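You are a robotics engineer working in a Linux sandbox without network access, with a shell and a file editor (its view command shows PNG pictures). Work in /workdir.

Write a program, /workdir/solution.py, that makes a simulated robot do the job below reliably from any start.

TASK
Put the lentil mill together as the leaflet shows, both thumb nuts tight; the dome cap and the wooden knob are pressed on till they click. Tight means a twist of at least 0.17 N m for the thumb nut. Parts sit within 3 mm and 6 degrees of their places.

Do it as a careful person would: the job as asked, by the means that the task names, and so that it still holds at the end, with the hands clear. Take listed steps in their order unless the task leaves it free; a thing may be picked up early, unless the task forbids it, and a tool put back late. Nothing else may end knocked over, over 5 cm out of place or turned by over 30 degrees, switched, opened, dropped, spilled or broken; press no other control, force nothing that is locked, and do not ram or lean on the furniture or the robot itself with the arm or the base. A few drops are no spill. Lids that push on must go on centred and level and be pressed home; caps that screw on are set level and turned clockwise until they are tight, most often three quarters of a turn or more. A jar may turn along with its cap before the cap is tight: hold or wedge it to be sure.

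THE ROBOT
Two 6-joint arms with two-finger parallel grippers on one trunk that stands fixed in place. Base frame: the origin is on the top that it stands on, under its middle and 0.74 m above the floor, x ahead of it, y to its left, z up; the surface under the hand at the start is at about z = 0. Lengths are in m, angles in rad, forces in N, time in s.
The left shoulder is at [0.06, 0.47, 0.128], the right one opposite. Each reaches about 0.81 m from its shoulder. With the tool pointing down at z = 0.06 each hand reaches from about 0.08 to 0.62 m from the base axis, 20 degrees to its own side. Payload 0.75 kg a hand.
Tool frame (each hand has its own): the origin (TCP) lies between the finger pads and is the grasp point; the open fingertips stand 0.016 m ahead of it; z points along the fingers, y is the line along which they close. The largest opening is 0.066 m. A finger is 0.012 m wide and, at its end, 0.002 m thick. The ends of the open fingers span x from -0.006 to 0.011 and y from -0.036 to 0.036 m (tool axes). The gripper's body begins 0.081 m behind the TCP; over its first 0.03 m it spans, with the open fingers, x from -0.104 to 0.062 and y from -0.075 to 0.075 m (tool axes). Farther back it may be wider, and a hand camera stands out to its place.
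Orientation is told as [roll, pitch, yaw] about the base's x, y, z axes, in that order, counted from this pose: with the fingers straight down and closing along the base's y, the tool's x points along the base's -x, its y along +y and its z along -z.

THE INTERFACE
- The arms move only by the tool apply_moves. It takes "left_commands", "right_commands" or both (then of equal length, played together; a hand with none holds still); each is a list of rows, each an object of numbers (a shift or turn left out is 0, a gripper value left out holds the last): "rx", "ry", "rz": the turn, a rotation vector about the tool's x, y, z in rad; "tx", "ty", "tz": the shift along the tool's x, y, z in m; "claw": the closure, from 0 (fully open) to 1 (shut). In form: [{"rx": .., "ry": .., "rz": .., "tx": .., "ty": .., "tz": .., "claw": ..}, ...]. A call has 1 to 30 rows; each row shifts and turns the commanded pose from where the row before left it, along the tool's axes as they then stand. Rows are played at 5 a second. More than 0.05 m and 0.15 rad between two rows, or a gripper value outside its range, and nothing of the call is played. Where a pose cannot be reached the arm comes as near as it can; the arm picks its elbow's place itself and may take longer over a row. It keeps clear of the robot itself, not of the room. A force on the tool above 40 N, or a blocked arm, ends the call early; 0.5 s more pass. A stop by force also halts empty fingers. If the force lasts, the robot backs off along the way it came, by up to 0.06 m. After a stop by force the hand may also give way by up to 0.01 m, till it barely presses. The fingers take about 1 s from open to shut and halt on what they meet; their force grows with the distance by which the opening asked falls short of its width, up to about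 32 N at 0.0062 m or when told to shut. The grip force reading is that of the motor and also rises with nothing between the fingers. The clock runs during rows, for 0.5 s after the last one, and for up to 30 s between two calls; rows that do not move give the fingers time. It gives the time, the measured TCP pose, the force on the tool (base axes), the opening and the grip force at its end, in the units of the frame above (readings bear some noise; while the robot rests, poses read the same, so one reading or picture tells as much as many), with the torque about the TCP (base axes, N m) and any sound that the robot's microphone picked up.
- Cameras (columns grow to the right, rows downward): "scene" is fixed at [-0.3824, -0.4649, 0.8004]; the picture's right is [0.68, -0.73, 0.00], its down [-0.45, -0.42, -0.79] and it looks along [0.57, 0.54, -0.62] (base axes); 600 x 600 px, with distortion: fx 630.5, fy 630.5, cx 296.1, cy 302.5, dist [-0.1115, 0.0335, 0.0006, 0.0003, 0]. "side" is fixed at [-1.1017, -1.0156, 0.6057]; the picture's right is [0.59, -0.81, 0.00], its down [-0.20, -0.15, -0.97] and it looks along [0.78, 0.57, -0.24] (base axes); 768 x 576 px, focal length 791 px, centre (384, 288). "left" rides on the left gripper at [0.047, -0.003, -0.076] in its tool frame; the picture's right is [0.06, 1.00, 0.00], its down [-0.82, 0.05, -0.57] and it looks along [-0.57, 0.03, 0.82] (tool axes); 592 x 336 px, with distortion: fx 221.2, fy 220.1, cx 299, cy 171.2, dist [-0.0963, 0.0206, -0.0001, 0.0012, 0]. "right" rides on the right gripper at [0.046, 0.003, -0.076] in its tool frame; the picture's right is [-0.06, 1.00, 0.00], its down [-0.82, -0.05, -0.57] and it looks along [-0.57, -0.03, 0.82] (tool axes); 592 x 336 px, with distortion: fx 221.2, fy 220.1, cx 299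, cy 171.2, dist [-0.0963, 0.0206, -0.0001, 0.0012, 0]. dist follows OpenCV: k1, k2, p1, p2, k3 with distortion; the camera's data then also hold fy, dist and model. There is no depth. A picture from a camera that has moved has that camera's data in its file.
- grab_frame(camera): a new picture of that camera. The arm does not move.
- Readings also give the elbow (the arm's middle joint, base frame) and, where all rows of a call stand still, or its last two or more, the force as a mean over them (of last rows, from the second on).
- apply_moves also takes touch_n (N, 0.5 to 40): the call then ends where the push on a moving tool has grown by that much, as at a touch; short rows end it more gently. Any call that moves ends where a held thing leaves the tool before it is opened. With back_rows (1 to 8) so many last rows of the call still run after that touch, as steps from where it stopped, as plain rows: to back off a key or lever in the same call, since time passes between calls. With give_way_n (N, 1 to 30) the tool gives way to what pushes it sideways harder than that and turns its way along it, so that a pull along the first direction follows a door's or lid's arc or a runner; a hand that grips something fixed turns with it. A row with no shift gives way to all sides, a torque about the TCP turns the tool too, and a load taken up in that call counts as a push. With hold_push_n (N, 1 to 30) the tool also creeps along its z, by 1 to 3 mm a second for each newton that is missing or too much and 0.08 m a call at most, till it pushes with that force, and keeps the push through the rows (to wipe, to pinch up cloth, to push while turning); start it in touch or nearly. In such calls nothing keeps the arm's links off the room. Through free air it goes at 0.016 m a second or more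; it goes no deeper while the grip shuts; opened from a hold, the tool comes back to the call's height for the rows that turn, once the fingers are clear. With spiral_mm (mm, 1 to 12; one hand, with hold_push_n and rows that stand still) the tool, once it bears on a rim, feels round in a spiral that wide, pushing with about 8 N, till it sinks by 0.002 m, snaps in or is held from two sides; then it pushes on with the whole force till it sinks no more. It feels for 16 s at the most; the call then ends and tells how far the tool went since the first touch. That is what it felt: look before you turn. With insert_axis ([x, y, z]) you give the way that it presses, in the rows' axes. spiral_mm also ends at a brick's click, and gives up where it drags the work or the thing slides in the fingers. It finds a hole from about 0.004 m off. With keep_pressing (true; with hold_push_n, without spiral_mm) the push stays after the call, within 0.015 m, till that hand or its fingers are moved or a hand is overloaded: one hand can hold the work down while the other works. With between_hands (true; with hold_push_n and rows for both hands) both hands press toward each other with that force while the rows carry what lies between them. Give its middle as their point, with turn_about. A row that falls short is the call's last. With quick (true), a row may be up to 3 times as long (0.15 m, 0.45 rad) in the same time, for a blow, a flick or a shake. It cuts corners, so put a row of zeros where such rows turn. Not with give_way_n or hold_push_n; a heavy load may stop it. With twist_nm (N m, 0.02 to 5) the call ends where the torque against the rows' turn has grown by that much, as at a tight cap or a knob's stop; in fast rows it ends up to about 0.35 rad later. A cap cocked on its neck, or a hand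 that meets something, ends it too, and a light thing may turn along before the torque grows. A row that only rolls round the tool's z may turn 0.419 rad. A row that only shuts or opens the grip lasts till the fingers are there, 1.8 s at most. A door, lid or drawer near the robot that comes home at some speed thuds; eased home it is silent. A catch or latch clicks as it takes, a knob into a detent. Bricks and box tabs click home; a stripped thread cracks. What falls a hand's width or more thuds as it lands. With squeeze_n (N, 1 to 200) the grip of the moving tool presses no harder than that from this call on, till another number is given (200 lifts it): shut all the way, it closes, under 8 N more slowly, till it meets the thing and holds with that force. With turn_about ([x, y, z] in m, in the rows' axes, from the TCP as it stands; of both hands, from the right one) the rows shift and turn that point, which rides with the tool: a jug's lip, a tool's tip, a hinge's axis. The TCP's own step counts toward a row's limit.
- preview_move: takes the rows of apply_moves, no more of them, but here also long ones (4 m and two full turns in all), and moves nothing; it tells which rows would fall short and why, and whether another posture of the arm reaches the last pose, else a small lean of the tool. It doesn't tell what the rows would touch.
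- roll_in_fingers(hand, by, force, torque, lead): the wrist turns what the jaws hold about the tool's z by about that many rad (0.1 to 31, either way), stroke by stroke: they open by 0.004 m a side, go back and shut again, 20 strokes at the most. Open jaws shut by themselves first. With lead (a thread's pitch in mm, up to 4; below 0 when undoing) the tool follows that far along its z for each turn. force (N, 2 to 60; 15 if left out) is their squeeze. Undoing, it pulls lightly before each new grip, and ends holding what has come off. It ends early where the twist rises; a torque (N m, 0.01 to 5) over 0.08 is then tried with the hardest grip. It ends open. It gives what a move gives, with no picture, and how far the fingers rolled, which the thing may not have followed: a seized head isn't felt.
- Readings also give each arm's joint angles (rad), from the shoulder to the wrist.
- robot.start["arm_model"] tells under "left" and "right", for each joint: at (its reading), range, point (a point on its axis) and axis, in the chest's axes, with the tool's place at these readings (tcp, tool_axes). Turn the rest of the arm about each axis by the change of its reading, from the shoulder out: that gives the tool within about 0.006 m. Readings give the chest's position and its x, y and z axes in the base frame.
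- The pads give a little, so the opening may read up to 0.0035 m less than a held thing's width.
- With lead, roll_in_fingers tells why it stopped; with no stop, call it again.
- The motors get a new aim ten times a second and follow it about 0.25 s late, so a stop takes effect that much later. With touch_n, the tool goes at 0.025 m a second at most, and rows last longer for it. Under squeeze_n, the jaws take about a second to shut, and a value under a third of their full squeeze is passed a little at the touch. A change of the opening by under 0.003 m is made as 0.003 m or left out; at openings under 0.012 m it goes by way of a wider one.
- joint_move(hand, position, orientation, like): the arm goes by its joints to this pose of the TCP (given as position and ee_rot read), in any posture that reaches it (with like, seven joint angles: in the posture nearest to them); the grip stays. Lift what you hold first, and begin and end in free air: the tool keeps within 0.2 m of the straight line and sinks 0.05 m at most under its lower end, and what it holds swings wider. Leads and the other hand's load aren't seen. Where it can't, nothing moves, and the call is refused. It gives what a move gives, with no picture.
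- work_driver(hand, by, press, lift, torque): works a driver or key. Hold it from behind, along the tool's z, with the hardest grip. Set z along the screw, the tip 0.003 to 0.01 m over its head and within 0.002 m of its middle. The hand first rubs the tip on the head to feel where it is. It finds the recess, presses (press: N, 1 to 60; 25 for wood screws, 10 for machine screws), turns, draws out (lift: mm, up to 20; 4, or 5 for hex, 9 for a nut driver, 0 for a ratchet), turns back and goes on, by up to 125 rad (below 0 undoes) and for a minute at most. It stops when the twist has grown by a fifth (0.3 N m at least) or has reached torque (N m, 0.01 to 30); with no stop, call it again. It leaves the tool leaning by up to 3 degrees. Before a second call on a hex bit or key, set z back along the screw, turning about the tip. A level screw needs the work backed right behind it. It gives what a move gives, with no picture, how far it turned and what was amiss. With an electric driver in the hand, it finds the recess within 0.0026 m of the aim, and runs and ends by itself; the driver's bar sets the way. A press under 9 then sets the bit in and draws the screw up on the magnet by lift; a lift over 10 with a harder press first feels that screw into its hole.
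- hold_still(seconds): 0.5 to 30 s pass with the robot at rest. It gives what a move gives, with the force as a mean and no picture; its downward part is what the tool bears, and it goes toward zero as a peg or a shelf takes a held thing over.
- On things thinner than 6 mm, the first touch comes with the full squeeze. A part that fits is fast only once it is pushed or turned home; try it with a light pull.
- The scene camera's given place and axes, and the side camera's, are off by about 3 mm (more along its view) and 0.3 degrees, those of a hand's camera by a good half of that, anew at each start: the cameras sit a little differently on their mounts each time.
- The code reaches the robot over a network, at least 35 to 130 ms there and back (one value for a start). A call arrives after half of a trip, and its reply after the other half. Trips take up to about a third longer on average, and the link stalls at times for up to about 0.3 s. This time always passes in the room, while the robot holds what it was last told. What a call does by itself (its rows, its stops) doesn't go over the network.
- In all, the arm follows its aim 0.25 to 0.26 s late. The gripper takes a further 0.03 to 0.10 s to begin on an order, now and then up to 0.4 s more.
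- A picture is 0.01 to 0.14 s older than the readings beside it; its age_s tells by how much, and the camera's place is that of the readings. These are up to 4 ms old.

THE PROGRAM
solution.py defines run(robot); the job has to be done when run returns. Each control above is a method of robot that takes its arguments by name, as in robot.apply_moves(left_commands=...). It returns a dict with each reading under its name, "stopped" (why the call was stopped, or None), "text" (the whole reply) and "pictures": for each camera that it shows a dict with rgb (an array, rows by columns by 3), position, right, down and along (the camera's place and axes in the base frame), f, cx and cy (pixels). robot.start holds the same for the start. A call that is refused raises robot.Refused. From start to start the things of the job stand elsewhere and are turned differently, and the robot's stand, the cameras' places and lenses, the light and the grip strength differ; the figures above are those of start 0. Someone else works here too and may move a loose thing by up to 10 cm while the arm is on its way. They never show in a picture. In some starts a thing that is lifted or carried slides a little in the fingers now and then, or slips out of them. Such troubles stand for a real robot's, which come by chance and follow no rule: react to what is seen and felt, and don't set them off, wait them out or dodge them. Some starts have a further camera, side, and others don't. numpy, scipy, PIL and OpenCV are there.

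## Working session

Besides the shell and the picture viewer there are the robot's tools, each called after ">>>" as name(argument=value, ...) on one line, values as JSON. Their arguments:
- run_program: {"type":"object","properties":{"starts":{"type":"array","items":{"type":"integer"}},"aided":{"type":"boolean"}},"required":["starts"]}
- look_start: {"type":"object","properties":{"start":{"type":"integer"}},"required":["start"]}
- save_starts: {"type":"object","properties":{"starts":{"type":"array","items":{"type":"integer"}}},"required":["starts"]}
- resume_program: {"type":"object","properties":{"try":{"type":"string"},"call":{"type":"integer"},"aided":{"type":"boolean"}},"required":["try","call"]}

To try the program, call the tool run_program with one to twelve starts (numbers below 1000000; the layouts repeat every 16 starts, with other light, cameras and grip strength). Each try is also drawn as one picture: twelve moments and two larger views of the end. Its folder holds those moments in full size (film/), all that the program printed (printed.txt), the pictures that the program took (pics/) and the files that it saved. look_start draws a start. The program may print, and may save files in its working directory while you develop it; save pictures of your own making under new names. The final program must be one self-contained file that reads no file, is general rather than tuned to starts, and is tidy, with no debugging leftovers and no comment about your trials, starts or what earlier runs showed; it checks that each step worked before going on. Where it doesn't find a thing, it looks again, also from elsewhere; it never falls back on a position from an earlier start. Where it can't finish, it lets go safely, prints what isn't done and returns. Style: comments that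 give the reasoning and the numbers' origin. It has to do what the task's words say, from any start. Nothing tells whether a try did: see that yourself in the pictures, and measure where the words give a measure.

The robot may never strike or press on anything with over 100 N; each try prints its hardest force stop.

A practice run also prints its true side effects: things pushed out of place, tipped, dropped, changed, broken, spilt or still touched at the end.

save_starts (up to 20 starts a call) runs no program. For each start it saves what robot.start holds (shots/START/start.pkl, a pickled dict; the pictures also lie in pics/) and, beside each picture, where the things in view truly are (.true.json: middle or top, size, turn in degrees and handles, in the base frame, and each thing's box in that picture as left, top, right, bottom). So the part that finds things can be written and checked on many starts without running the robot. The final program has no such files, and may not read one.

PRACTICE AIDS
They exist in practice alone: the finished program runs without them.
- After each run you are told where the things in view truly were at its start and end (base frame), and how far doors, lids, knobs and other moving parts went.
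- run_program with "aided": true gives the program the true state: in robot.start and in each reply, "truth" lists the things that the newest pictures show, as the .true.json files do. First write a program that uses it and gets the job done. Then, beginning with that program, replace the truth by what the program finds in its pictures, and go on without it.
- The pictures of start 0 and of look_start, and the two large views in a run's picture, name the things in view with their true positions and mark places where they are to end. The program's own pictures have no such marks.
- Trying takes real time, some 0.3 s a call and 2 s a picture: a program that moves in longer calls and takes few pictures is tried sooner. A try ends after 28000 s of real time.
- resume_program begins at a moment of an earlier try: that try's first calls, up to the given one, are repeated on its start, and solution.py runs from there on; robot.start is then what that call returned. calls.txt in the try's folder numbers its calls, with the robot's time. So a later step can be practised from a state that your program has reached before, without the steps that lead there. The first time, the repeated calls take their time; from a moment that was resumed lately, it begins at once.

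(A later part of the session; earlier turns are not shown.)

```bash
cd /workdir; cat src/k_steps.py; cat src/f_arm.py
```

```text
# ----------------------------------------------------------------------------
# The job, step by step, and what to do after a mishap
# ----------------------------------------------------------------------------

ROUNDS = 24   # moves and mishaps allowed for one step


class Job(Fitting):

    first_shots = ()   # those of the calibration, which also serve the first search

    def shift(self, part, plan):
        log('  shift', part.kind.name, plan.arm.side, part.kind.holds.index(plan.hold), plan.strain, plan.place[:2, 3] * 1e3)  # DEV
        if self.take(part, plan):
            self.set_down(plan.arm, plan.place)

    def in_lane(self, part):
        if part.kind is DRAWER or self.part(DRAWER).state == 'fitted':
            return False
        return cKDTree(self.lane()[:, :2]).query(part.cloud[:, :2])[0].min() < 0.006

    def hemmed_in(self, part):
        """Whether the parts still to be fitted before it would leave no good way to take a loose part."""
        coming = [apply(self.rig.mill @ other.seat, other.kind.cloud) for other in self.parts[:self.parts.index(part)]]
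        grips = [grip for grip in grips_for(part.kind, part.kind.holds[:1], *[part.place[2, :3]] * 2) if grip.strain < 0.7]

        def within_reach(planner):
            return any(planner.on_table(arm, part.place, grip) < 1.5 for grip in grips for arm in self.arms)

        return not within_reach(Planner(self, part, coming)) and within_reach(Planner(self, part))

    def free(self, part):
        """Shifts a neighbour of a part that the fingers can't get at."""
        gaps = {other: cKDTree(part.cloud[:, :2]).query(other.cloud[:, :2])[0].min()
                for other in self.those('loose') if other is not part}
        for other in sorted(gaps, key=gaps.get):
            plan = Planner(self, other).shift(part) if gaps[other] < 0.04 else NO_PLAN
            if plan is not NO_PLAN:
                return self.shift(other, plan)
        raise Trouble('no grip suits the %s' % part.kind.name)

    def fetch(self, part):
        """One move toward having a loose part in the left hand: it may first be shifted, and so may others."""
        for other in self.those('loose'):
            if other is not part and (self.in_lane(other) or self.hemmed_in(other)):
                plan = Planner(self, other).shift()
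                if plan is not NO_PLAN:
                    return self.shift(other, plan)
                if self.in_lane(other):
                    return self.free(other)
        planner = Planner(self, part)
        plan = planner.to_seat(part.place)
        # The spindle is safest in its block: on the table it has only its journal to stand on.
        reluctance = 4.0 if part.kind is SPINDLE else 0.5
        if plan.strain > reluctance + 0.7:
            detour = planner.shift()
            if detour.strain + reluctance < plan.strain:
                return self.shift(part, detour)
        if plan is NO_PLAN:
            return self.free(part)
        log('  plan', part.kind.name, plan.strain, [np.degrees(Rotation.from_matrix((p @ plan.grip)[:3, :3] @ HAND_DOWN).as_euler('xyz'))[1:] for p in (part.place, plan.place)])  # DEV
        if self.take(part, plan):
            part.seat, part.on_stud = inverse(self.rig.mill) @ plan.place, False
            self.left.heard = self.right.heard = ''

    def seat_part(self, place):
        """Takes the held part from its first close fit to its place."""
        way = {NUT: self.screw_on, CAP: self.press_on, KNOB: self.set_knob}.get(self.left.held.kind, self.slide_down)
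        way(self.left, place)

    def sight_perched(self, shot, part):
        """Fits a part that is on its spindle or stud, at whatever height and heading it rests there."""
        kind, place = part.kind, self.rig.mill @ part.seat
        levels = np.array((0, 3, 6) + WAYS_IN[kind][1]) * MM
        turns = wrap(np.arange(0, 2 * np.pi / kind.fold, 0.1), 2 * np.pi / kind.fold) if kind.fold else (0,)
        # Below its last close fit it can only be headed the right way, unless the spindle has turned with it.
        guesses = [lifted(place, level) @ frame(yaw=t) for level in levels
                   for t in (turns if level >= levels[-1] or kind in (CONE, CRANK) else (0,))]
        return seek(shot, kind.model, guesses, belief(shot, (0.0008, 0.0008, 0.003), (0.02, 0.02, 0.1)), 2,
                    self.screens(shot, part), 6)

    def take_up_again(self, part):
        """Looks at a part that was left on the mill, and goes on with it if it is not home."""
        arm, kind, place = self.left, part.kind, self.rig.mill @ part.seat
        plan = Planner(self, part).to_seat(place, (0,))
        if plan is NO_PLAN:
            raise Trouble('no grip suits the %s where it is' % kind.name)
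        self.make_way(arm)
        self.travel(arm, lifted(place @ plan.grip, WAYS_IN[kind][0] * MM + 0.015), plan.hold.jaws)
        shot = arm.look()
        sight = self.sight_perched(shot, part)
        log_sight('loose', part, sight, shot, sight and gap(sight.place, place) * 1e3)  # DEV
        if not sight or sight.score < 0.42:
            part.lose()
            raise Trouble('the %s is not on the mill' % kind.name)
        part.place = place
        part.place = part.alike(sight.place)
        off = gap(part.place, place)
        if kind not in (NUT, CAP) and off[2] < HOME_GAP and np.hypot(*off[3:5]) < JAMMED:
            part.state, part.place = 'fitted', place @ frame(yaw=off[5] * (kind is CRANK))
            return
        arm.glide(lifted(upright(part.place) @ plan.grip, 0.02))
        self.grasp(arm, part, upright(part.place), plan.hold, plan.grip)
        if np.hypot(*gap(arm.pose @ arm.grip, place)[3:5]) > JAMMED and not part.on_stud:
            raise Trouble('the %s is askew' % kind.name)
        if not part.on_stud:
            arm.dip(0.004)
        self.seat_part(place)

    def take_stock(self):
        """After a mishap: notes what has left the fingers, and gets the hands free and into free air."""
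        for arm in self.arms:
            part = arm.held
            if part:
                arm.relax()
                arm.fingers(0.0)
                place = self.rig.mill @ part.seat
                if arm.opening > 0.001:
                    self.sight_held(arm.look(), arm)
                else:
                    arm.held, part.place = None, arm.pose @ arm.grip
                    part.lose()
                    log('   DROPPED', part.kind.name, part.place[:3, 3] * 1e3)  # DEV
                    if np.hypot(*gap(part.place, place)[:2]) < (0.085 if part.kind is DRAWER else 0.01):
                        part.place, part.state, self.crank_seen = place, 'perched', False
            self.rise_clear(arm)
            if arm.held:
                self.put_aside(arm)   # on the table it stands level again, and can be taken afresh

    def advance(self, part):
        """Does the next thing that the step with this part calls for."""
        if part.state == 'held' and part.kind is DRAWER:
            self.slide_in(self.left)
        elif part.state == 'held':
            self.seat_part(self.lower(self.left))
        elif self.those('missing'):
            shots, self.first_shots = self.first_shots, ()
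            self.search(shots)
        elif part.kind is KNOB and not self.crank_seen:
            self.survey_crank()
        elif part.kind is KNOB and abs(self.swing()) > CRANK_PLAY:
            self.turn_crank()
        elif part.state == 'loose':
            self.fetch(part)
        else:
            {DRAWER: self.push_drawer, KNOB: self.pinch_knob}.get(part.kind, self.take_up_again)(part)

    def prepare(self):
        for arm in self.arms:
            arm.anchor(arm.home)
        self.find_furniture()
        self.first_shots = self.calibrate(self.right) + self.calibrate(self.left)
        for shot in self.first_shots:
            self.rig.place(shot)
        self.refine_leaflet(self.first_shots)
        log_rig(self)  # DEV

    def assemble(self):
        rounds, troubled = dict.fromkeys(self.parts, 0), False
        while len(self.those('fitted')) < len(self.parts):
            part = next(part for part in self.parts if part.state != 'fitted')
            rounds[part] += 1
            if rounds[part] > ROUNDS:
                raise Trouble('too many mishaps with the %s' % part.kind.name)
            log_round(self, part, rounds[part], troubled)  # DEV
            try:
                if troubled:
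                    self.take_stock()
                troubled = False
                self.advance(part)
            except (Trouble, self.robot.Refused) as trouble:
                log('TROUBLE', str(trouble)[:200], [f'{f.name}:{f.lineno}' for f in traceback.extract_tb(trouble.__traceback__)][1:])  # DEV
                print('Mishap with the %s: %s' % (part.kind.name, str(trouble).partition(';')[0]))
                rounds[part] += ROUNDS // 3 * isinstance(trouble, NotFound)
                troubled = True
            if 'pop' in self.left.heard + self.right.heard and self.part(CAP).state == 'fitted':
                # The cap has been prised off its catch.
                self.part(CAP).state, self.left.heard, self.right.heard = 'perched', '', ''

    def withdraw(self):
        """Leaves the hands empty and clear of everything, as far as that can be done safely."""
        for action in (self.take_stock, lambda: self.make_way(self.left), lambda: self.make_way(self.right)):
            try:
                action()
            except (Trouble, self.robot.Refused) as trouble:
                print('On withdrawing: %s' % trouble)


def run(robot):
    robot = Counted(robot)  # DEV
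    job = Job(robot)
    try:
        job.prepare()
        job.assemble()
    except (Trouble, robot.Refused) as trouble:
        print('Giving up: %s' % trouble)
    finally:
        job.withdraw()
    undone = [part.kind.name for part in job.parts if part.state != 'fitted']
    print('Not fitted: ' + ', '.join(undone) if undone else 'The mill is put together.')


# ----------------------------------------------------------------------------
# Moving an arm
# ----------------------------------------------------------------------------

class Trouble(Exception):
    """A step did not go as it should."""


class NotFound(Trouble):
    """A whole search was in vain."""


# A moving joint trails its aim by BAND (rad) for its friction, and by DROOP per N m of the arm's weight.
BAND = np.array([5.0, 11.0, 8.0, 2.5, 2.5, 5.0]) * 1e-3
DROOP = np.array([0.0, 2.8, 2.7, 10.0, 10.0, 0.0]) * 1e-3


class Arm:
    """One arm. Goals are true poses; aim is the commanded pose, in the terms of the readings."""

    def __init__(self, robot, side, rig):
        self.robot, self.side, self.rig, self.chain = robot, side, rig, rig.chains[side]
        self.heard = ''   # the sounds since it was last cleared
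        self.note(robot.start)
        self.held = self.hold = self.grip = None   # the part in the fingers, how it is held, its pose in the tool's frame
        self.trim = self.droop(self.q)   # what the aim needs beyond the friction, learnt on the spot
        self.lose_aim()
        # Out of the other arm's way and the cameras', the hand high in front of its own shoulder.
        self.home = self.need(frame((0.36, 0.96 * self.chain.shoulder[1], 0.27), hand_axes()))
        self.blank = Shot(robot.start['pictures'][side])   # tells what the camera would show from elsewhere
        self.blank.mask_fingers(inverse(rig.mounts[side]), FULL_OPENING)

    def note(self, reply):
        self.reply = reply
        joints = read_joints(reply, self.side)
        # The pose is read with more digits than the joints are.
        q = self.chain.solve(read_pose(reply, self.side), joints)
        self.q = q if q is not None and np.abs(q - joints).max() < 0.02 else joints
        self.opening = reply[self.side + '_opening']
        self.force = np.array(reply[self.side + '_wrist_force'], float)
        self.twist = reply[self.side + '_torque'][2]
        self.listen(reply)

    def listen(self, reply):
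        self.heard += reply.get('text', '').partition('heard:')[2].partition('\n')[0]

    @property
    def pose(self):
        return self.rig.tool(self.side, self.q)

    def droop(self, q):
        return -DROOP * self.rig.sag_rows(self.side, q).sum(1)

    def rough(self, goal, margin=0.04):
        """Readings for a true pose, good to a millimetre or two, or None within margin (rad) of out of reach."""
        wrist = 1 if goal[2, 2] < -0.3 else -1   # a level hand has its wrist bent upward
        q = self.chain.outline(goal, wrist)
        if q is None:
            return None
        q -= self.rig.errors(self.side)[:6]
        low, high = self.chain.range.T
        # The arm is straight at an elbow reading of 0.2; near that it is too weak outward.
        # It would meet the robot's body turned inward by over 1.345, or with the elbow folded to 2.6.
        good = q[0] < 1.335 - margin and 0.3 + 3 * margin < q[2] < 2.56 - margin and abs(q[3]) < 1.7 and wrist * q[4] > 0.15
        return q if good and (q > low + 0.01 + margin).all() and (q < high - 0.01 - margin).all() else None

    def need(self, goal):
        """The exact readings for a true pose."""
        q = self.rough(goal, 0.0)
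        if q is not None:
            offsets = self.rig.offsets(self.side, q)
            q = self.chain.solve(goal, q + offsets)
        if q is None:
            raise Trouble('a pose is out of reach')
        return q - offsets

    def play(self, path, width=None, **options):
        """Sends the aim through path (joint readings), one row each."""
        for first in range(0, len(path), 30):
            rows, aim = [], self.aim
            for q in path[first:first + 30]:
                step = gap(inverse(aim) @ self.chain.forward(q), np.eye(4))
                if abs(step[5]) > 0.15:
                    step[:5] = 0   # only a pure roll may be that long
                row = dict(zip(('tx', 'ty', 'tz', 'rx', 'ry', 'rz'), map(float, step)))
                if width is not None:
                    row['claw'] = float(np.clip(1 - width / FULL_OPENING, 0, 1))
                rows.append(row)
                aim = aim @ nudge(np.eye(4), step)
            self.note(self.robot.apply_moves(**{self.side + '_commands': rows}, **options))
            self.aim, self.aim_q = aim, q
            log_move(self, path[first:first + 30], width)  # DEV
            if self.reply['stopped'] or 'out of reach' in self.reply['text']:
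                self.lose_aim()
                if 'twist_nm' in options and any(why in self.reply['text'] for why in ('torque grew', 'left the tool')):
                    return   # a nut has come to its seat, or the fingers slip round it
                raise Trouble(self.reply['stopped'] or 'a move fell short')

    def lose_aim(self):
        """After a call that ended early: the aim is then the measured pose."""
        self.aim_q, self.aim = self.q, self.chain.forward(self.q)

    def anchor(self, goal=None):
        """Rows only shift the aim, and their sum drifts; a joint move, in free air, sets it outright."""
        q = self.q if goal is None else goal
        q = q + self.droop(q)
        aim = self.chain.forward(q)
        angles = Rotation.from_matrix(aim[:3, :3] @ HAND_DOWN).as_euler('xyz')
        self.note(self.robot.joint_move(hand=self.side, position=aim[:3, 3].tolist(), orientation=angles.tolist(),
                                        like=np.insert(q, 2, 0.0).tolist()))
        self.aim, self.aim_q, self.trim = aim, q, self.droop(q)

    def pace(self, path, speed):
        """Rows along a path of joint readings: at most speed (m/s), eased at both ends."""
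        path = np.array(path)
        poses = [self.chain.forward(q) for q in path]
        steps = np.array([gap(b, a) for a, b in zip(poses, poses[1:])])
        # In rows: 5 a second, each turning 0.12 rad at most (the limit is 0.15).
        length = np.r_[0, np.cumsum(np.maximum(np.linalg.norm(steps[:, :3], axis=1) / (speed / 5),
                                               np.linalg.norm(steps[:, 3:], axis=1) / 0.12) + 1e-9)]
        whole = max(1, int(np.ceil(length[-1])))
        shares = np.cumsum([0.5] + [1.0] * (whole - 1) + [0.35, 0.15] if whole > 1 else [0.7, 0.3])
        return np.array([np.interp(shares / shares[-1] * length[-1], length, column) for column in path.T]).T

    def swing(self, stops, speed=0.2, width=None):
        """Goes through the readings in stops, in straight lines of the joints."""
        corners = [self.aim_q] + [q + self.droop(q) for q in stops]
        path = np.vstack([corners[0]] + [np.linspace(a, b, 12)[1:] for a, b in zip(corners, corners[1:])])
        self.trim = self.droop(stops[-1])
        self.play(list(self.pace(path, speed)) + [path[-1]] * 2, width)

    def line(self, start, goal):
        """The readings along a straight line between two true poses."""
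        step = gap(goal, start)
        count = 2 + int(np.linalg.norm(step[:3]) / 0.01 + np.linalg.norm(step[3:]) / 0.1)
        path = np.array([self.need(nudge(start, share * step)) for share in np.linspace(0, 1, count)])
        if np.abs(np.diff(path, axis=0)).max() > 1:
            raise Trouble('a line leads across the end of the wrist\'s range')
        return path

    def glide(self, goal, speed=0.05, start=None, width=None, rest=1):
        """Goes straight to goal. Each joint's aim leads by its friction, so that all set off together."""
        path = self.line(self.pose if start is None else start, goal)
        rows = self.pace(path, speed)
        heading = np.diff(np.vstack([path[0], rows]), axis=0) / np.linalg.norm(
            np.diff(np.vstack([path[0], rows]), axis=0), axis=1, keepdims=True).clip(1e-9)
        # A joint that has next to no way to go gets no lead, and stays where it sticks.
        lead = BAND * np.clip(heading * np.linalg.norm(path[-1] - path[0]) / 0.002, -1, 1)
        rows = list(rows + lead + self.trim)
        if np.linalg.norm(gap(self.chain.forward(rows[0]), self.aim)[3:]) > 0.14:
            rows = list(self.pace([self.aim_q, rows[0]], speed)) + rows[1:]   # too long a turn for one row
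        self.play(rows + rows[-1:] * rest, width)

    def arrive(self, goal, back, tolerance=1.6 * MM):
        """Glides to goal; if it ends too far off, it backs away by back and comes in again with a better aim."""
        self.glide(goal)
        for _ in range(3):
            miss = self.miss(goal, (0, 0, 0.01))
            log('   arrive', miss * 1e3, gap(goal, self.pose)[3:] * 1e3)  # DEV
            if np.abs(miss).max() < tolerance:
                break
            self.trim += 0.7 * (self.need(goal) - self.q).clip(-0.012, 0.012)
            self.glide(nudge(goal, np.r_[back, 0, 0, 0]), rest=0)
            self.glide(goal)

    def miss(self, goal, point):
        """Where point (tool's frame) should be, less where it is."""
        return apply(goal, point) - apply(self.pose, point)

    def settle(self, goal, point, tolerance, tries=8):
        """Brings point (tool's frame) sideways within tolerance of where goal has it.

        Sticking joints cannot make tiny steps, but they repeat a longer one well. So the arm backs off
        upward and comes in again the same way, with its last miss added to the aim.
        """
        q = self.need(goal)
        rising = np.sign(self.chain.jacobian(q)[1][2])
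        away = np.where([0, 1, 1, 0, 0, 0], rising, 1.0)
        for attempt in range(tries):
            far, near = q + self.trim + away * (BAND + 0.008), q + self.trim - away * BAND
            first = list(self.pace([self.aim_q, far], 0.08))
            self.play(first + [far + (near - far) * s for s in (0.5, 0.7, 0.85, 1.0, 1.0)] + [near + away * BAND / 2])
            miss = self.miss(goal, point)
            log('   settle', attempt, miss * 1e3)  # DEV
            self.trim += (q - self.q).clip(-0.015, 0.015) / (1.2 + 0.6 * attempt)
            if np.hypot(*miss[:2]) < tolerance and abs(miss[2]) < 2 * MM:
                return True
        return False

    def dip(self, depth, speed=0.015):
        """Lowers (or raises) the tool by the shoulder alone: level with the shoulder, that is straight down,
        and the other joints stay stuck just where they were set."""
        rate = self.chain.jacobian(self.q)[1][2, 1]
        start, end = self.aim_q.copy(), self.aim_q.copy()
        start[1] = self.q[1] + self.trim[1] - np.sign(rate * depth) * BAND[1]
        end[1] = start[1] - depth / rate
        self.play(list(np.linspace(start, end, 2 + int(abs(depth) / speed * 5))[1:]) + [end])

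    def poise(self, goal, point, drop, tolerance):
        """Sets the tool where a dip by drop will bring it to goal."""
        q = self.need(goal)
        q[1] += drop / self.chain.jacobian(q)[1][2, 1]
        hover = self.rig.tool(self.side, q)
        miss = self.miss(hover, point)
        if np.hypot(*miss[:2]) > tolerance or abs(miss[2]) > 0.0025 or np.abs(gap(hover, self.pose)[3:]).max() > 0.015:
            self.settle(hover, point, tolerance, 4)

    def feel(self, push, spiral):
        """Lets the robot rub the held part round on a rim (spiral, in mm) and push it in where it sinks."""
        self.note(self.robot.apply_moves(**{self.side + '_commands': [{}] * 5}, hold_push_n=push, spiral_mm=spiral,
                                         insert_axis=(-self.aim[2, :3]).tolist()))
        log('   felt', brief(self).split('left tool went')[-1])  # DEV
        self.lose_aim()

    def roll(self, wrist, step=0.4, **options):
        """Turns the last joint alone, to the reading wrist."""
        end = np.r_[self.aim_q[:5], wrist]
        self.play(list(np.linspace(self.aim_q, end, 2 + int(abs(wrist - self.aim_q[5]) / step))[1:]) + [end], **options)

    def relax(self):
        """Takes any push off, so that the hand stays where it is when the fingers open."""
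        self.play([self.q + self.trim])

    def fingers(self, width, squeeze=200):
        self.play([self.aim_q] * 3, width, squeeze_n=squeeze)

    def look(self):
        reply = self.robot.grab_frame(camera=self.side)
        self.listen(reply)
        shot = Shot(reply['pictures'][self.side])
        shot.truth = note_truth(reply)  # DEV
        q = self.chain.solve(shot.pose @ inverse(self.rig.mounts[self.side]), self.q)
        self.q = self.q if q is None else q
        shot.side, shot.q, shot.opening = self.side, self.q, self.opening
        self.rig.place(shot)
        return shot
```

```bash
cd /workdir; sed -n 76,112p runs/027_start60/dev.txt | cut -c1-260; cat devlog.py | head -150
```

```text
   CHECK flour drawer held 144
ROUND flour drawer held 5 293.6
   #40 held 0.47 283 [200.9  69.1  30. ] -1 [-0.1 -0.   0.2  0.2 -2.   1.8] T[229, 72, 47] -91 3
   #40 aim 0.81 512 [ 0.  -1.  -0.2  0.3  0.3  0.6] 
   #41 held 0.47 283 [206.4  66.6  15. ] 0 [ 0.1  0.  -0.   0.6  0.8  1.3] T[234, 70, 32] -90 3
   #41 aim 0.79 334 [ 0.2 -1.1 -0.2  0.7 -0.2  0.6] 
   settle 0 [ 1.2 -2.8  1.9]
   settle 1 [-0.9 -0.2  0.9]
   on ledge [-91.1  -1.8   2.5  -6.1  44.7   3.7] [-2.1  3.1  3.7]
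   fed [-86.6  -0.7   0.7] [0.  0.6 1.2] [-8.9 11.2  0.7]
   fed [-80.6   1.7   1.8] [0.  2.8 1. ] [-3.4  6.6 -0.5]
   fed [-67.9  -0.2   0.6] [0.  1.8 0.7] [-3.6  7.6 -0.5]
   fed [-57.2   0.5  -0.1] [0.  1.9 1.1] [-3.7  7.5 -0.8]
   fed [-45.7   0.9   0.3] [0.  1.7 1.9] [-4.9  8.3 -1.4]
   fed [-44.8   0.5   0.5] [0.  1.1 2.4] [-7.7 10.3 -2. ]
   CHECK flour drawer perched 162
ROUND flour drawer perched 6 324.6
   #42 loose 0.43 169 [259.5  66.5   8.1] 0  T[280, 69, 26] -90 3
   arrive [ 1.8  0.9 -3.4] [ 8.  -3.3 -0.8]
   arrive [ 1.6  1.1 -1.8] [ 2.5  1.3 -1.2]
   arrive [ 1.8  1.1 -1.6] [-0.9 -1.7  4. ]
   opening 15.3 16.8 26.9
   fed [-39.8  -1.8  -0.6] [0.  0.  2.2] [-12.5  12.8   8.1]
   fed [-40.1  -0.7  -0.7] [0.  1.1 3.7] [-11.6   9.1   4.7]
   fed [-40.3  -0.1  -0.7] [0.  1.5 5.6] [-11.4   8.6   2.9]
   fed [-40.6   1.   -0.6] [0.  1.6 6.3] [-10.9   9.5   2.1]
   fed [-30.4   1.9   1.8] [0. 1. 7.] [-4.8  5.4  0.8]
   fed [-16.7   1.5   2.1] [ 0.  -0.1  7. ] [-5.2  7.2  1.4]
   fed [-4.1  0.6  2.4] [ 0. -1.  7.] [-6.4  8.5  2. ]
   fed [-4.  -2.2  1.8] [ 0.  -1.4  7. ] [-11.9  12.5   5.6]
   #43 loose 0.42 87 [299.3  67.3   7.9] 0  T[319, 69, 27] -90 0
   home -3.961 0.171
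   CHECK spindle loose 192
STEP spindle loose 1 367.2
  plan spindle 1.675 [array([-28.6, -89.5]), array([-28.6, -89.8])]
   #44 loose 0.74 285 [374.9 -78.4  16.5] 1  T[367, -77, 59] -89 0
   #45 loose 0.75 310 [375.1 -78.1  16.8] 1  T[367, -77, 59] -89 0

import pickle, time, traceback, base64, zlib
np.set_printoptions(suppress=True,precision=1,linewidth=250)
_LOG=open('dev.txt','w');TRUTH={}
def log(*a):
    print(*[(round(float(x),3) if isinstance(x,float) else x) for x in a],file=_LOG,flush=True)
def note_truth(reply):
    t=reply.get('truth')
    for x in t or []: TRUTH.setdefault(x['name'],[]).append(x)
    return t
_N=[0]
def keep(shot,tag,**kw):
    if not hasattr(shot,'number'):
        _N[0]+=1;shot.number=_N[0]
        d={k:getattr(shot,k,None) for k in('focal','centre','dist','pose','side','q','opening','tool','number','truth')};d.update(kw,tag=tag,png=cv2.imencode('.png',shot.rgb)[1])
        with open('shots.pkl','ab') as f: pickle.dump(d,f)
def log_sight(tag,part,sight,shot,extra=''):
    name=part.kind.name if part else ''
    keep(shot,tag)
    with open('sights.pkl','ab') as f: pickle.dump((shot.number,tag,name,sight and sight.pose,sight and sight.score),f)
    t=[x for x in getattr(shot,'truth',None) or [] if x['name']==name]
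    if t and sight: t=min(t,key=lambda x:np.linalg.norm(np.array(x['centre'])-(shot.tool[:3,3] if tag!='loose' else sight.place[:3,3])));t=f"T{[round(c*1000) for c in t['centre']]} {t['yaw']:.0f} {t['tilt']}"
    log(f'   #{shot.number}',tag,*((round(sight.score,2),sight.count) if sight else ('none',)),*([sight.place[:3,3]*1e3,round(np.degrees(yaw_of(sight.place)))] if sight and tag in('loose','held') else []),extra,t if t and tag in('loose','held') else '')
def log_move(arm,path,width):
    with open('moves.pkl','ab') as f: pickle.dump((arm.side,np.array(path),arm.q,arm.force,arm.opening,arm.held and arm.held.kind.name,arm.reply['time']),f)
    if arm.reply['stopped'] or 'out of reach' in arm.reply['text']: log('   !!',brief(arm))
def brief(arm):
    return ' | '.join(l for l in arm.reply['text'].split('\n') if not l.startswith(('left_','right_','chest','time','left joints','right joints')))[:500]
def sound(arm): return brief(arm)
def tell(arm):
    shot=arm.look();keep(shot,'tell');names=('flour drawer',) if arm.held and arm.held.kind is DRAWER else ('spindle','mill crank','dome cap','wooden knob')
    return ' '.join(f"{t['name'].split()[-1][:2]}{[round(c*1000) for c in t['centre']]}{t['yaw']:.0f}/{t['tilt']}" for t in shot.truth or [] if t['name'] in names and t['centre'][2]>0.02).replace(', ',',')
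class Counted:
    def __init__(s,r,n=0): s._r,s.n=r,n
    def __getattr__(s,k):
        f=getattr(s._r,k)
        if k in('start','Refused'): return f
        def g(**kw): s.n+=1;return f(**kw)
        return g
def checkpoint(job,tag,**kw):
    P=job.parts;d=dict(call=job.robot.n,tag=tag,kw=kw,start={k:v for k,v in job.start0.items() if k!='truth'},rig={k:getattr(job.rig,k) for k in('x','mill_guess','sights')},
      parts=[(p.seat,p.place,p.state,p.on_stud,p.tumbled) for p in P],job={k:getattr(job,k) for k in('leaflet','block')},
      arms=[dict({k:getattr(a,k) for k in('q','aim','aim_q','trim','grip','home','opening','force')},held=a.held and P.index(a.held),hold=a.held and a.held.kind.holds.index(a.hold)) for a in(job.left,job.right)])
    d['start']['pictures']={k:dict(v,rgb=0*v['rgb']) for k,v in d['start']['pictures'].items()}
    with open('states.pkl','ab') as f: pickle.dump(d,f)
    log('   CHECK',tag,job.robot.n)
def restore(robot,blob):
    d=pickle.loads(zlib.decompress(base64.b64decode(blob)));K={k.name:k for k,_ in STEPS}
    class Rb: start=d['start']
    job=Job(Rb);job.start0=d['start'];job.robot=job.left.robot=job.right.robot=Counted(robot,d['call'])
    job.rig.__dict__.update(d['rig']);job.__dict__.update(d['job'])
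    for p,x in zip(job.parts,d['parts']): p.seat,p.place,p.state,p.on_stud,p.tumbled=(*x,False)[:5]
    for a,x in zip((job.left,job.right),d['arms']):
        a.__dict__.update(x);a.held=None if x['held'] is None else job.parts[x['held']];a.hold=a.held and a.held.kind.holds[x['hold']]
    return job,d['kw']
KINDS={k.name:k for k,_ in STEPS}
def place_of(t):
    k=KINDS[t['name']];dy,dx={DRAWER:(90,-32),RING:(90,0),CRANK:(0,-31)}.get(k,(0,0))
    return frame([*t['centre'][:2],BLOCK_TOP*MM*(k is SPINDLE)],yaw=np.radians(t['yaw']+dy))@frame((dx*MM,0,0))
def log_rig(job):
    rig=job.rig
    pickle.dump(({k:getattr(rig,k) for k in('x','mill_guess','sights')},job.leaflet,{k:v for k,v in job.robot.start.items() if k!='truth'}),open('rig.pkl','wb'))
    log('rig',np.degrees(rig.x[:6]),np.degrees(rig.x[15:21]),rig.mill[:3,3]*1e3,job.leaflet is not None and job.leaflet[:2,3]*1e3)
def log_found(chosen,shots):
    log('found',len(shots),' '.join(f"{l.kind.name.split()[-1 if l.kind not in(CONE,RING) else 0]}({l.place[0,3]*1e3:.0f},{l.place[1,3]*1e3:.0f}){l.score:.2f}/{l.weight:.1f}{'' if stands(l.place) else '^%.0f'%np.degrees(np.arccos(l.place[2,2].clip(-1,1)))}" for l in chosen))
def log_after(job,arm,part):
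    if part.kind is not KNOB:
        shot=arm.look();s=job.sight_perched(shot,part);log_sight('after',part,s,shot,s and gap(s.place,job.rig.mill@part.seat)*1e3)
def log_round(job,part,n,troubled):
    if not hasattr(job,'start0'): job.start0=job.robot.start
    if max(a.reply['time'] for a in job.arms)>1900: raise Trouble('DEV time cap')
    if not troubled: checkpoint(job,part.kind.name+' '+part.state)
    log('STEP' if n==1 else 'ROUND',part.kind.name,part.state,n,max(a.reply['time'] for a in job.arms))
```

```bash
cd /workdir; export PYTHONPATH=/workdir:$PYTHONPATH OPENBLAS_NUM_THREADS=1; cat v1.py | head -40; cat src/b_models.py
```

```text
from lib2 import *
def show(run,nums,k=1,crop=None,g=0.7,models=True):
    D={d['number']:d for d in loadall(f'runs/{run}/shots.pkl') if d['number'] in nums};SG=loadall(f'runs/{run}/sights.pkl');ims=[]
    for n in nums:
        s=mkshot(D[n]);items=[(MODELS[nm] if tag not in('mill','aim') else MILL,p) for num,tag,nm,p,sc in SG if num==n and p is not None and tag not in('mill','aim')] if models else []
        im=draw(s,items,k,g)
        if crop: x0,y0,x1,y1=crop;im=np.ascontiguousarray(im[y0*k:y1*k,x0*k:x1*k]);cv2.putText(im,f'{run[-2:]}#{n}',(5,20),0,0.6,(0,255,255),2)
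        ims.append(im)
    return ims
if __name__=='__main__':
    # v1.py k crop cols run:n,n run:n
    k=int(sys.argv[1]);crop=None if sys.argv[2]=='-' else tuple(map(int,sys.argv[2].split(',')));ims=[]
    for a in sys.argv[4:]:
        run,nums=a.split(':')[:2];ims+=show(run,[int(x) for x in nums.split(',')],k,crop,models=len(a.split(':'))<3)
    grid(ims,int(sys.argv[3]))


# ----------------------------------------------------------------------------
# The mill and its parts, in mm as measured in close pictures. Each frame has z
# up from the thing's foot. The mill's x runs from the drawer's side to the
# back, its y along the two studs.
# ----------------------------------------------------------------------------

PLINTH = 8.0           # also the floor of the drawer's opening
DECK = 66.0            # top of the wooden body
FRONT = -52.0
STUD_Y = 70.0
POST_TOP = DECK + 20   # the hopper's ears lie here
STUD_TOP = DECK + 34.8
BEARING = DECK - 10    # the spindle's shoulder stands here
BLOCK_TOP = 17.0       # and here in its wooden block
CRANK_LENGTH = 64.0


def mill_model():
    shapes = [
        Block((FRONT, -85, PLINTH), (-FRONT, 85, DECK), skip=('-z',), bore=20),
        Block((-61.5, -97.3, 0), (61.5, 97.3, PLINTH), skip=('+z',), pitch=6),
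        Lathe([(41.9, DECK), (17.8, DECK), (17.8, DECK - 20)], rims=[0, 1], pitch=2.5),
        Lathe([(33, DECK), (33, DECK + 8), (26, DECK + 8), (26, DECK)], rims=[1, 2], slot=5, pitch=2.5),
        Lathe([(9, BEARING), (5.3, BEARING)]),
        Wire([(FRONT - 0.3, y, DECK + z) for y, z in ((22.2, -16.4), (22.2, -3.9), (-22.2, -3.9), (-22.2, -16.4))],
             pitch=2.5),
        Wire([(FRONT, y, z) for y, z in ((31, PLINTH), (31, 41.8), (-31, 41.8), (-31, PLINTH))], False, 2.5)]
    for side in (-1, 1):
        shapes.append(Lathe([(10.8, DECK), (8.8, DECK + 4), (8.9, POST_TOP + 0.2), (3, POST_TOP + 0.2), (3, STUD_TOP),
                             (0, STUD_TOP)], rims=[0, 2, 4], place=frame((0, side * STUD_Y * MM, 0))))
        shapes += [Wire([(end * 32.6, side * 5, DECK + 8), (end * 25.6, side * 5, DECK + 8)], False)
                   for end in (-1, 1)]
    return Model(*shapes)


def drawer_model():
    """Origin behind the front plate; x runs toward the back."""
    return Model(
        Block((0, -28.1, 0), (87.2, -23.9, 31.8), skip=('+y', '-x', '+x')),
        Block((0, 23.9, 0), (87.2, 28.1, 31.8), skip=('-y', '-x', '+x')),
        Block((83, -28.1, 0), (87.2, 28.1, 31.8), skip=('-x',)),
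        Wire([(3.8, -23.9, 31.8), (83, -23.9, 31.8), (83, 23.9, 31.8), (3.8, 23.9, 31.8)], pitch=3),
        Block((-5.6, -32.7, 0), (0, 32.7, 37.7)),
        Lathe([(4.5, 5.6), (4.5, 15.1), (8.4, 15.1), (8.4, 22.5), (0, 22.5)], rims=[2, 3],
              place=frame((0, 0, 19 * MM), turn((0, -np.pi / 2, 0)))))


def spindle_model():
    """Origin under its shoulder."""
    return Model(
        Lathe([(0, -12), (5, -12), (5, 0), (8, 0), (8, 10), (0, 10)], rims=[1, 3, 4], pitch=1),
        Block((-5, -5, 10), (5, 5, 25.9), 1),
        Lathe([(5, 25.9), (5, 76.3), (0, 76.3)], rims=[1]),
        Block((-3.5, -3.5, 76.3), (3.5, 3.5, 86.7), 1),
        Lathe([(2.3, 88.2), (2.3, 95.5), (1.8, 96), (0, 96)], rims=[0, 2], pitch=0.8))


def hopper_model():
    """The ears lie along x, the hub's two spokes along y."""
    ears = (-STUD_Y, STUD_Y)
    return Model(
        Lathe([(22.5, 3.5), (22.2, 12), (36.1, 36), (33.9, 36), (19.5, 12), (18.9, 3.5), (18.9, 0)],
              rims=[0, 2, 3, 5], pitch=2),
        Plate((*ears, 8.9), [(-STUD_Y, 12.1), (0, 27), (STUD_Y, 12.1)], 0, 3.5, 2, bore=19.4),
        Lathe([(9.6, 26.2), (9.6, 36), (5.4, 36), (5.4, 26.2)], rims=[0, 1, 2]),
        *[Lathe([(3.35, 3.5), (3.35, 0)], rims=[0], place=frame((x * MM, 0, 0))) for x in ears],
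        *[Block((-2.5, y, 31), (2.5, y + 20.4, 34.5), 2, skip=('-y', '+y')) for y in (-30, 9.6)])


def ring_model():
    """The lugs lie along x."""
    return Model(Lathe([(23.9, 0), (23.9, 19.9), (18.9, 19.9), (15.7, 0), (23.9, 0)], rims=range(4)),
                 Block((23.9, -4, 0), (31, 4, 6.8), 1.2, skip=('-x',)),
                 Block((-31, -4, 0), (-23.9, 4, 6.8), 1.2, skip=('+x',)))


def crank_model():
    """Origin in the square hole; x runs toward the pin."""
    return Model(Plate((0, CRANK_LENGTH, 5.5), [(0, 10.5), (CRANK_LENGTH, 8.9)], 6, 11.5),
                 Lathe([(0, 0), (10.5, 0), (10.5, 11.4)], rims=[1]),
                 Wire(square(3.72, 0), pitch=1), Wire(square(3.72, 11.5), pitch=1),
                 Lathe([(3.4, 0), (3.4, 11.5), (3.4, 24), (2.3, 25), (0, 25)], rims=[0, 1, 3], pitch=1,
                       place=frame((CRANK_LENGTH * MM, 0, 0))))


def dome(height):
    return Lathe([(3, 0), (8.6, 0), (8.5, 8.6), (8, 10.4), (6.8, 12.8), (3.8, 14.5), (0, 15)], rims=[0, 1], pitch=0.7,
                 place=frame(height * MM * UP))


def knob_body(x, z):
    return Lathe([(4.3, 0), (8.2, 0), (10.2, 6.4), (13.1, 14.7), (13.4, 21.6), (12, 23.7), (8, 29.2), (0, 29.2)],
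                 rims=[0, 1, 6], pitch=1, place=frame((x * MM, 0, z * MM)))


MILL = mill_model()
MILL_BOX = Block((-58, -92, 0), (58, 92, DECK + 8))
LEAFLET_SIZE = (154, 211, 261)   # a board that leans back; its upper corner from the middle of its lower edge
LEAFLET = Model(Wire(np.array(LEAFLET_SIZE) * [(0, -1, 0), (0, 1, 0), (1, 1, 1), (1, -1, 1)], pitch=6))
BLOCK = Model(Lathe([(27, -BLOCK_TOP), (27, 0), (0, 0)], rims=[0, 1], pitch=2))


# Leans of the hand about its closing axis, in the order tried: upright is best, leaning reaches farther.
LEANS = (0.0, -0.1, 0.1, -0.2, 0.2, -0.35, 0.35, -0.5, 0.5, -0.65, -0.8)


class Hold:
    """A way to hold a part: the pads close on point, across width, with the fingertips no lower than floor.

    spins lists the hand's headings in the part's frame, where only some will do; across is the strain
    of a heading along the part's y. The point lies ahead of the wrist's axis, along the tool's x, by as
    much as the middle of the pads does.
    """

    def __init__(self, point, width, floor, spins=np.arange(24) * np.pi / 12, leans=LEANS, ahead=2.0, across=0.0):
        self.point, self.spins, self.leans, self.across = np.array(point) * MM, spins, leans, across
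        self.width, self.floor, self.ahead = width * MM, floor * MM, ahead * MM
        self.jaws = min(FULL_OPENING, self.width + 0.018)   # the opening with which the hand comes down

    def fits(self, opening):
        """Whether shut fingers that read opening have the part between them; the pads give by up to 3.5 mm."""
        return max(0.001, self.width - 0.005) < opening < self.width + 0.003


class Kind:
    """A sort of part. The first of its holds is for fitting it; the others will do for moving it about.

    fold is the order of its symmetry about z (0: round). After a fall it may also come to rest
    tilted about its y by one of tilts, or about its x by one of rolls (degrees).
    """

    def __init__(self, name, model, fold, *holds, tilts=(), rolls=()):
        self.name, self.model, self.fold = name, model, fold
        self.holds, self.hold = holds, holds[0]
        self.cloud = model.cloud()
        self.rests = [self.resting(turn(np.radians(t)))
                      for t in [(0, 0, 0)] + [(0, t, 0) for t in tilts] + [(t, 0, 0) for t in rolls]]

    def resting(self, R):
        """The pose with axes R in which it lies on the table, in the middle of its footprint."""
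        cloud = self.cloud @ R.T
        return frame(-cloud.min(0) - np.ptp(cloud, axis=0) * (0.5, 0.5, 0), R)

    def foot(self, place):
        return apply(place, self.cloud)[:, 2].min()

    def top(self, place):
        return apply(place, self.cloud)[:, 2].max()

    def grounded(self, place, like):
        """place, put back on what the part rests on at like."""
        place = upright(place) if stands(like) else place
        return lifted(place, self.foot(like) - self.foot(place))

    def turns(self, step=np.pi / 12):
        """The turns about z that leave it looking the same."""
        return np.arange(0, 2 * np.pi - 1e-6, 2 * np.pi / self.fold if self.fold else step)


ALONG, ACROSS = (0, np.pi), (np.pi / 2, -np.pi / 2)
# Only with the hand headed like the drawer does its camera show the mill's opening. Leaning
# forward, the fingers would meet the mill; leaning far back, the drawer's front plate.
DRAWER = Kind('flour drawer', drawer_model(), 1, Hold((19, 0, 20), 56.2, 10, (0,), (0, -0.1, -0.2)),
              *[Hold((x, 0, 20), 56.2, 10, ALONG) for x in (42, 72)], Hold((85.1, 0, 25), 4.2, 16, ACROSS),
              *[Hold((42, y, 25), 4.2, 16, ALONG) for y in (-26, 26)])
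DRAWER_KNOB = Hold((-19, 0, 19), 16.8, 0)
SPINDLE = Kind('spindle', spindle_model(), 4, Hold((0, 0, 58), 10, 40), tilts=[92.5])
CONE = Kind('cone burr', Model(Lathe([(0, 0), (14, 0), (14, 10), (10.2, 20), (0, 20)], rims=[1, 3]),
                               Wire(square(5.2, 0), pitch=1), Wire(square(5.2, 20), pitch=1)),
            4, Hold((0, 0, 8), 28.3, 2.5), tilts=[90, 111, 180])
# On the ring the fingertips stay clear of its seat's rim. Its lugs have 1 mm of play, best judged from along them.
RING = Kind('ring burr', ring_model(), 2, Hold((0, 0, 15), 47.8, 11.5, across=0.4), rolls=[90, 180])
HOPPER = Kind('hopper', hopper_model(), 2, Hold((0, 0, 30), 19.2, 24, ACROSS), Hold((0, 0, 30), 19.2, 24))
# A nut is turned about the wrist's axis: the hand is upright, and the nut on that axis or nearly.
NUT = Kind('thumb nut', Model(Lathe([(3.6, 0), (6.8, 0), (6.8, 5), (11.7, 5), (11.7, 15), (3.1, 15), (3.6, 0)],
                                    rims=range(6), pitch=1)),
           0, Hold((0, 0, 15), 23.7, 7, leans=(0,), ahead=1.0), Hold((0, 0, 13), 23.7, 5), tilts=[45, 90, 180])
NUT_ON_STUD = Hold((0, 0, 15), 23.7, 8, ahead=0.0)
COLLAR = Kind('spacer collar', Model(Lathe([(10.55, 0), (10.55, 9.8), (5.15, 9.8), (5.15, 0), (10.55, 0)],
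                                           rims=[0, 1, 2], pitch=1)), 0, Hold((0, 0, 7), 21, 2), tilts=[90])
CRANK = Kind('mill crank', crank_model(), 1, Hold((25, 0, 8), 11, 2.5, ALONG), Hold((45, 0, 8), 11, 2.5, ALONG),
             Hold((0, 0, 8), 21, 2.5), Hold((CRANK_LENGTH, 0, 20), 6.8, 13.5), tilts=[190], rolls=[90, -90])
CAP = Kind('dome cap', Model(dome(0)), 0, Hold((0, 0, 6), 17, 2), tilts=[90, 180])
KNOB = Kind('wooden knob', Model(knob_body(0, 0)), 0, Hold((0, 0, 18), 26.6, 11), tilts=[71, 88, 127, 180])
KNOB_HEIGHT = 0.0292
RING_BODY, RING_LUGS = Model(RING.model.shapes[0]), Model(*RING.model.shapes[1:])
SPINDLE_IN_BLOCK = Model(*SPINDLE.model.shapes, *BLOCK.shapes)
CAPPED_CRANK = Model(*CRANK.model.shapes, dome(11.7))
KNOBBED_CRANK = Model(*CAPPED_CRANK.shapes, knob_body(CRANK_LENGTH, 13))
CRANK_SAG = frame(R=turn((0, 0.05, 0)))   # the play on its square lets the crank hang by 3 degrees
PIN_TOP = np.array([CRANK_LENGTH, 0, 25]) * MM


def seat(x, y, z, yaw=0.0):
    return frame(np.array([x, y, z]) * MM, yaw=yaw)


# The leaflet's steps, with each part's place in the mill's frame. The crank points at the right-hand stud.
STEPS = [(DRAWER, seat(FRONT, 0, PLINTH)),
         (SPINDLE, seat(0, 0, BEARING)),
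         (CONE, seat(0, 0, DECK)),
         (RING, seat(0, 0, DECK)),
         (HOPPER, seat(0, 0, POST_TOP, np.pi / 2)),
         (NUT, seat(0, STUD_Y, POST_TOP + 3.5)),
         (NUT, seat(0, -STUD_Y, POST_TOP + 3.5)),
         (COLLAR, seat(0, 0, POST_TOP + 36)),
         (CRANK, seat(0, 0, BEARING + 76.7, -np.pi / 2)),
         (CAP, seat(0, 0, BEARING + 88)),
         (KNOB, seat(0, -CRANK_LENGTH - 1.2, BEARING + 85.2, -np.pi / 2))]

# For each part: how high over its seat it must arrive to clear what it goes onto, and the heights
# over its seat at which it meets a close fit (mm).
WAYS_IN = {SPINDLE: (32, (12,)),
           CONE: (86, (78, 66.3, 16)),
           RING: (86, (8,)),
           HOPPER: (66, (31.8, 20.1, 14.8)),
           NUT: (11.3, (11.3,)),
           COLLAR: (30, (22, 10.3)),
           CRANK: (19.7, (11.7,)),
           CAP: (8, (8,)),
           KNOB: (13.3, (13.3,))}
```

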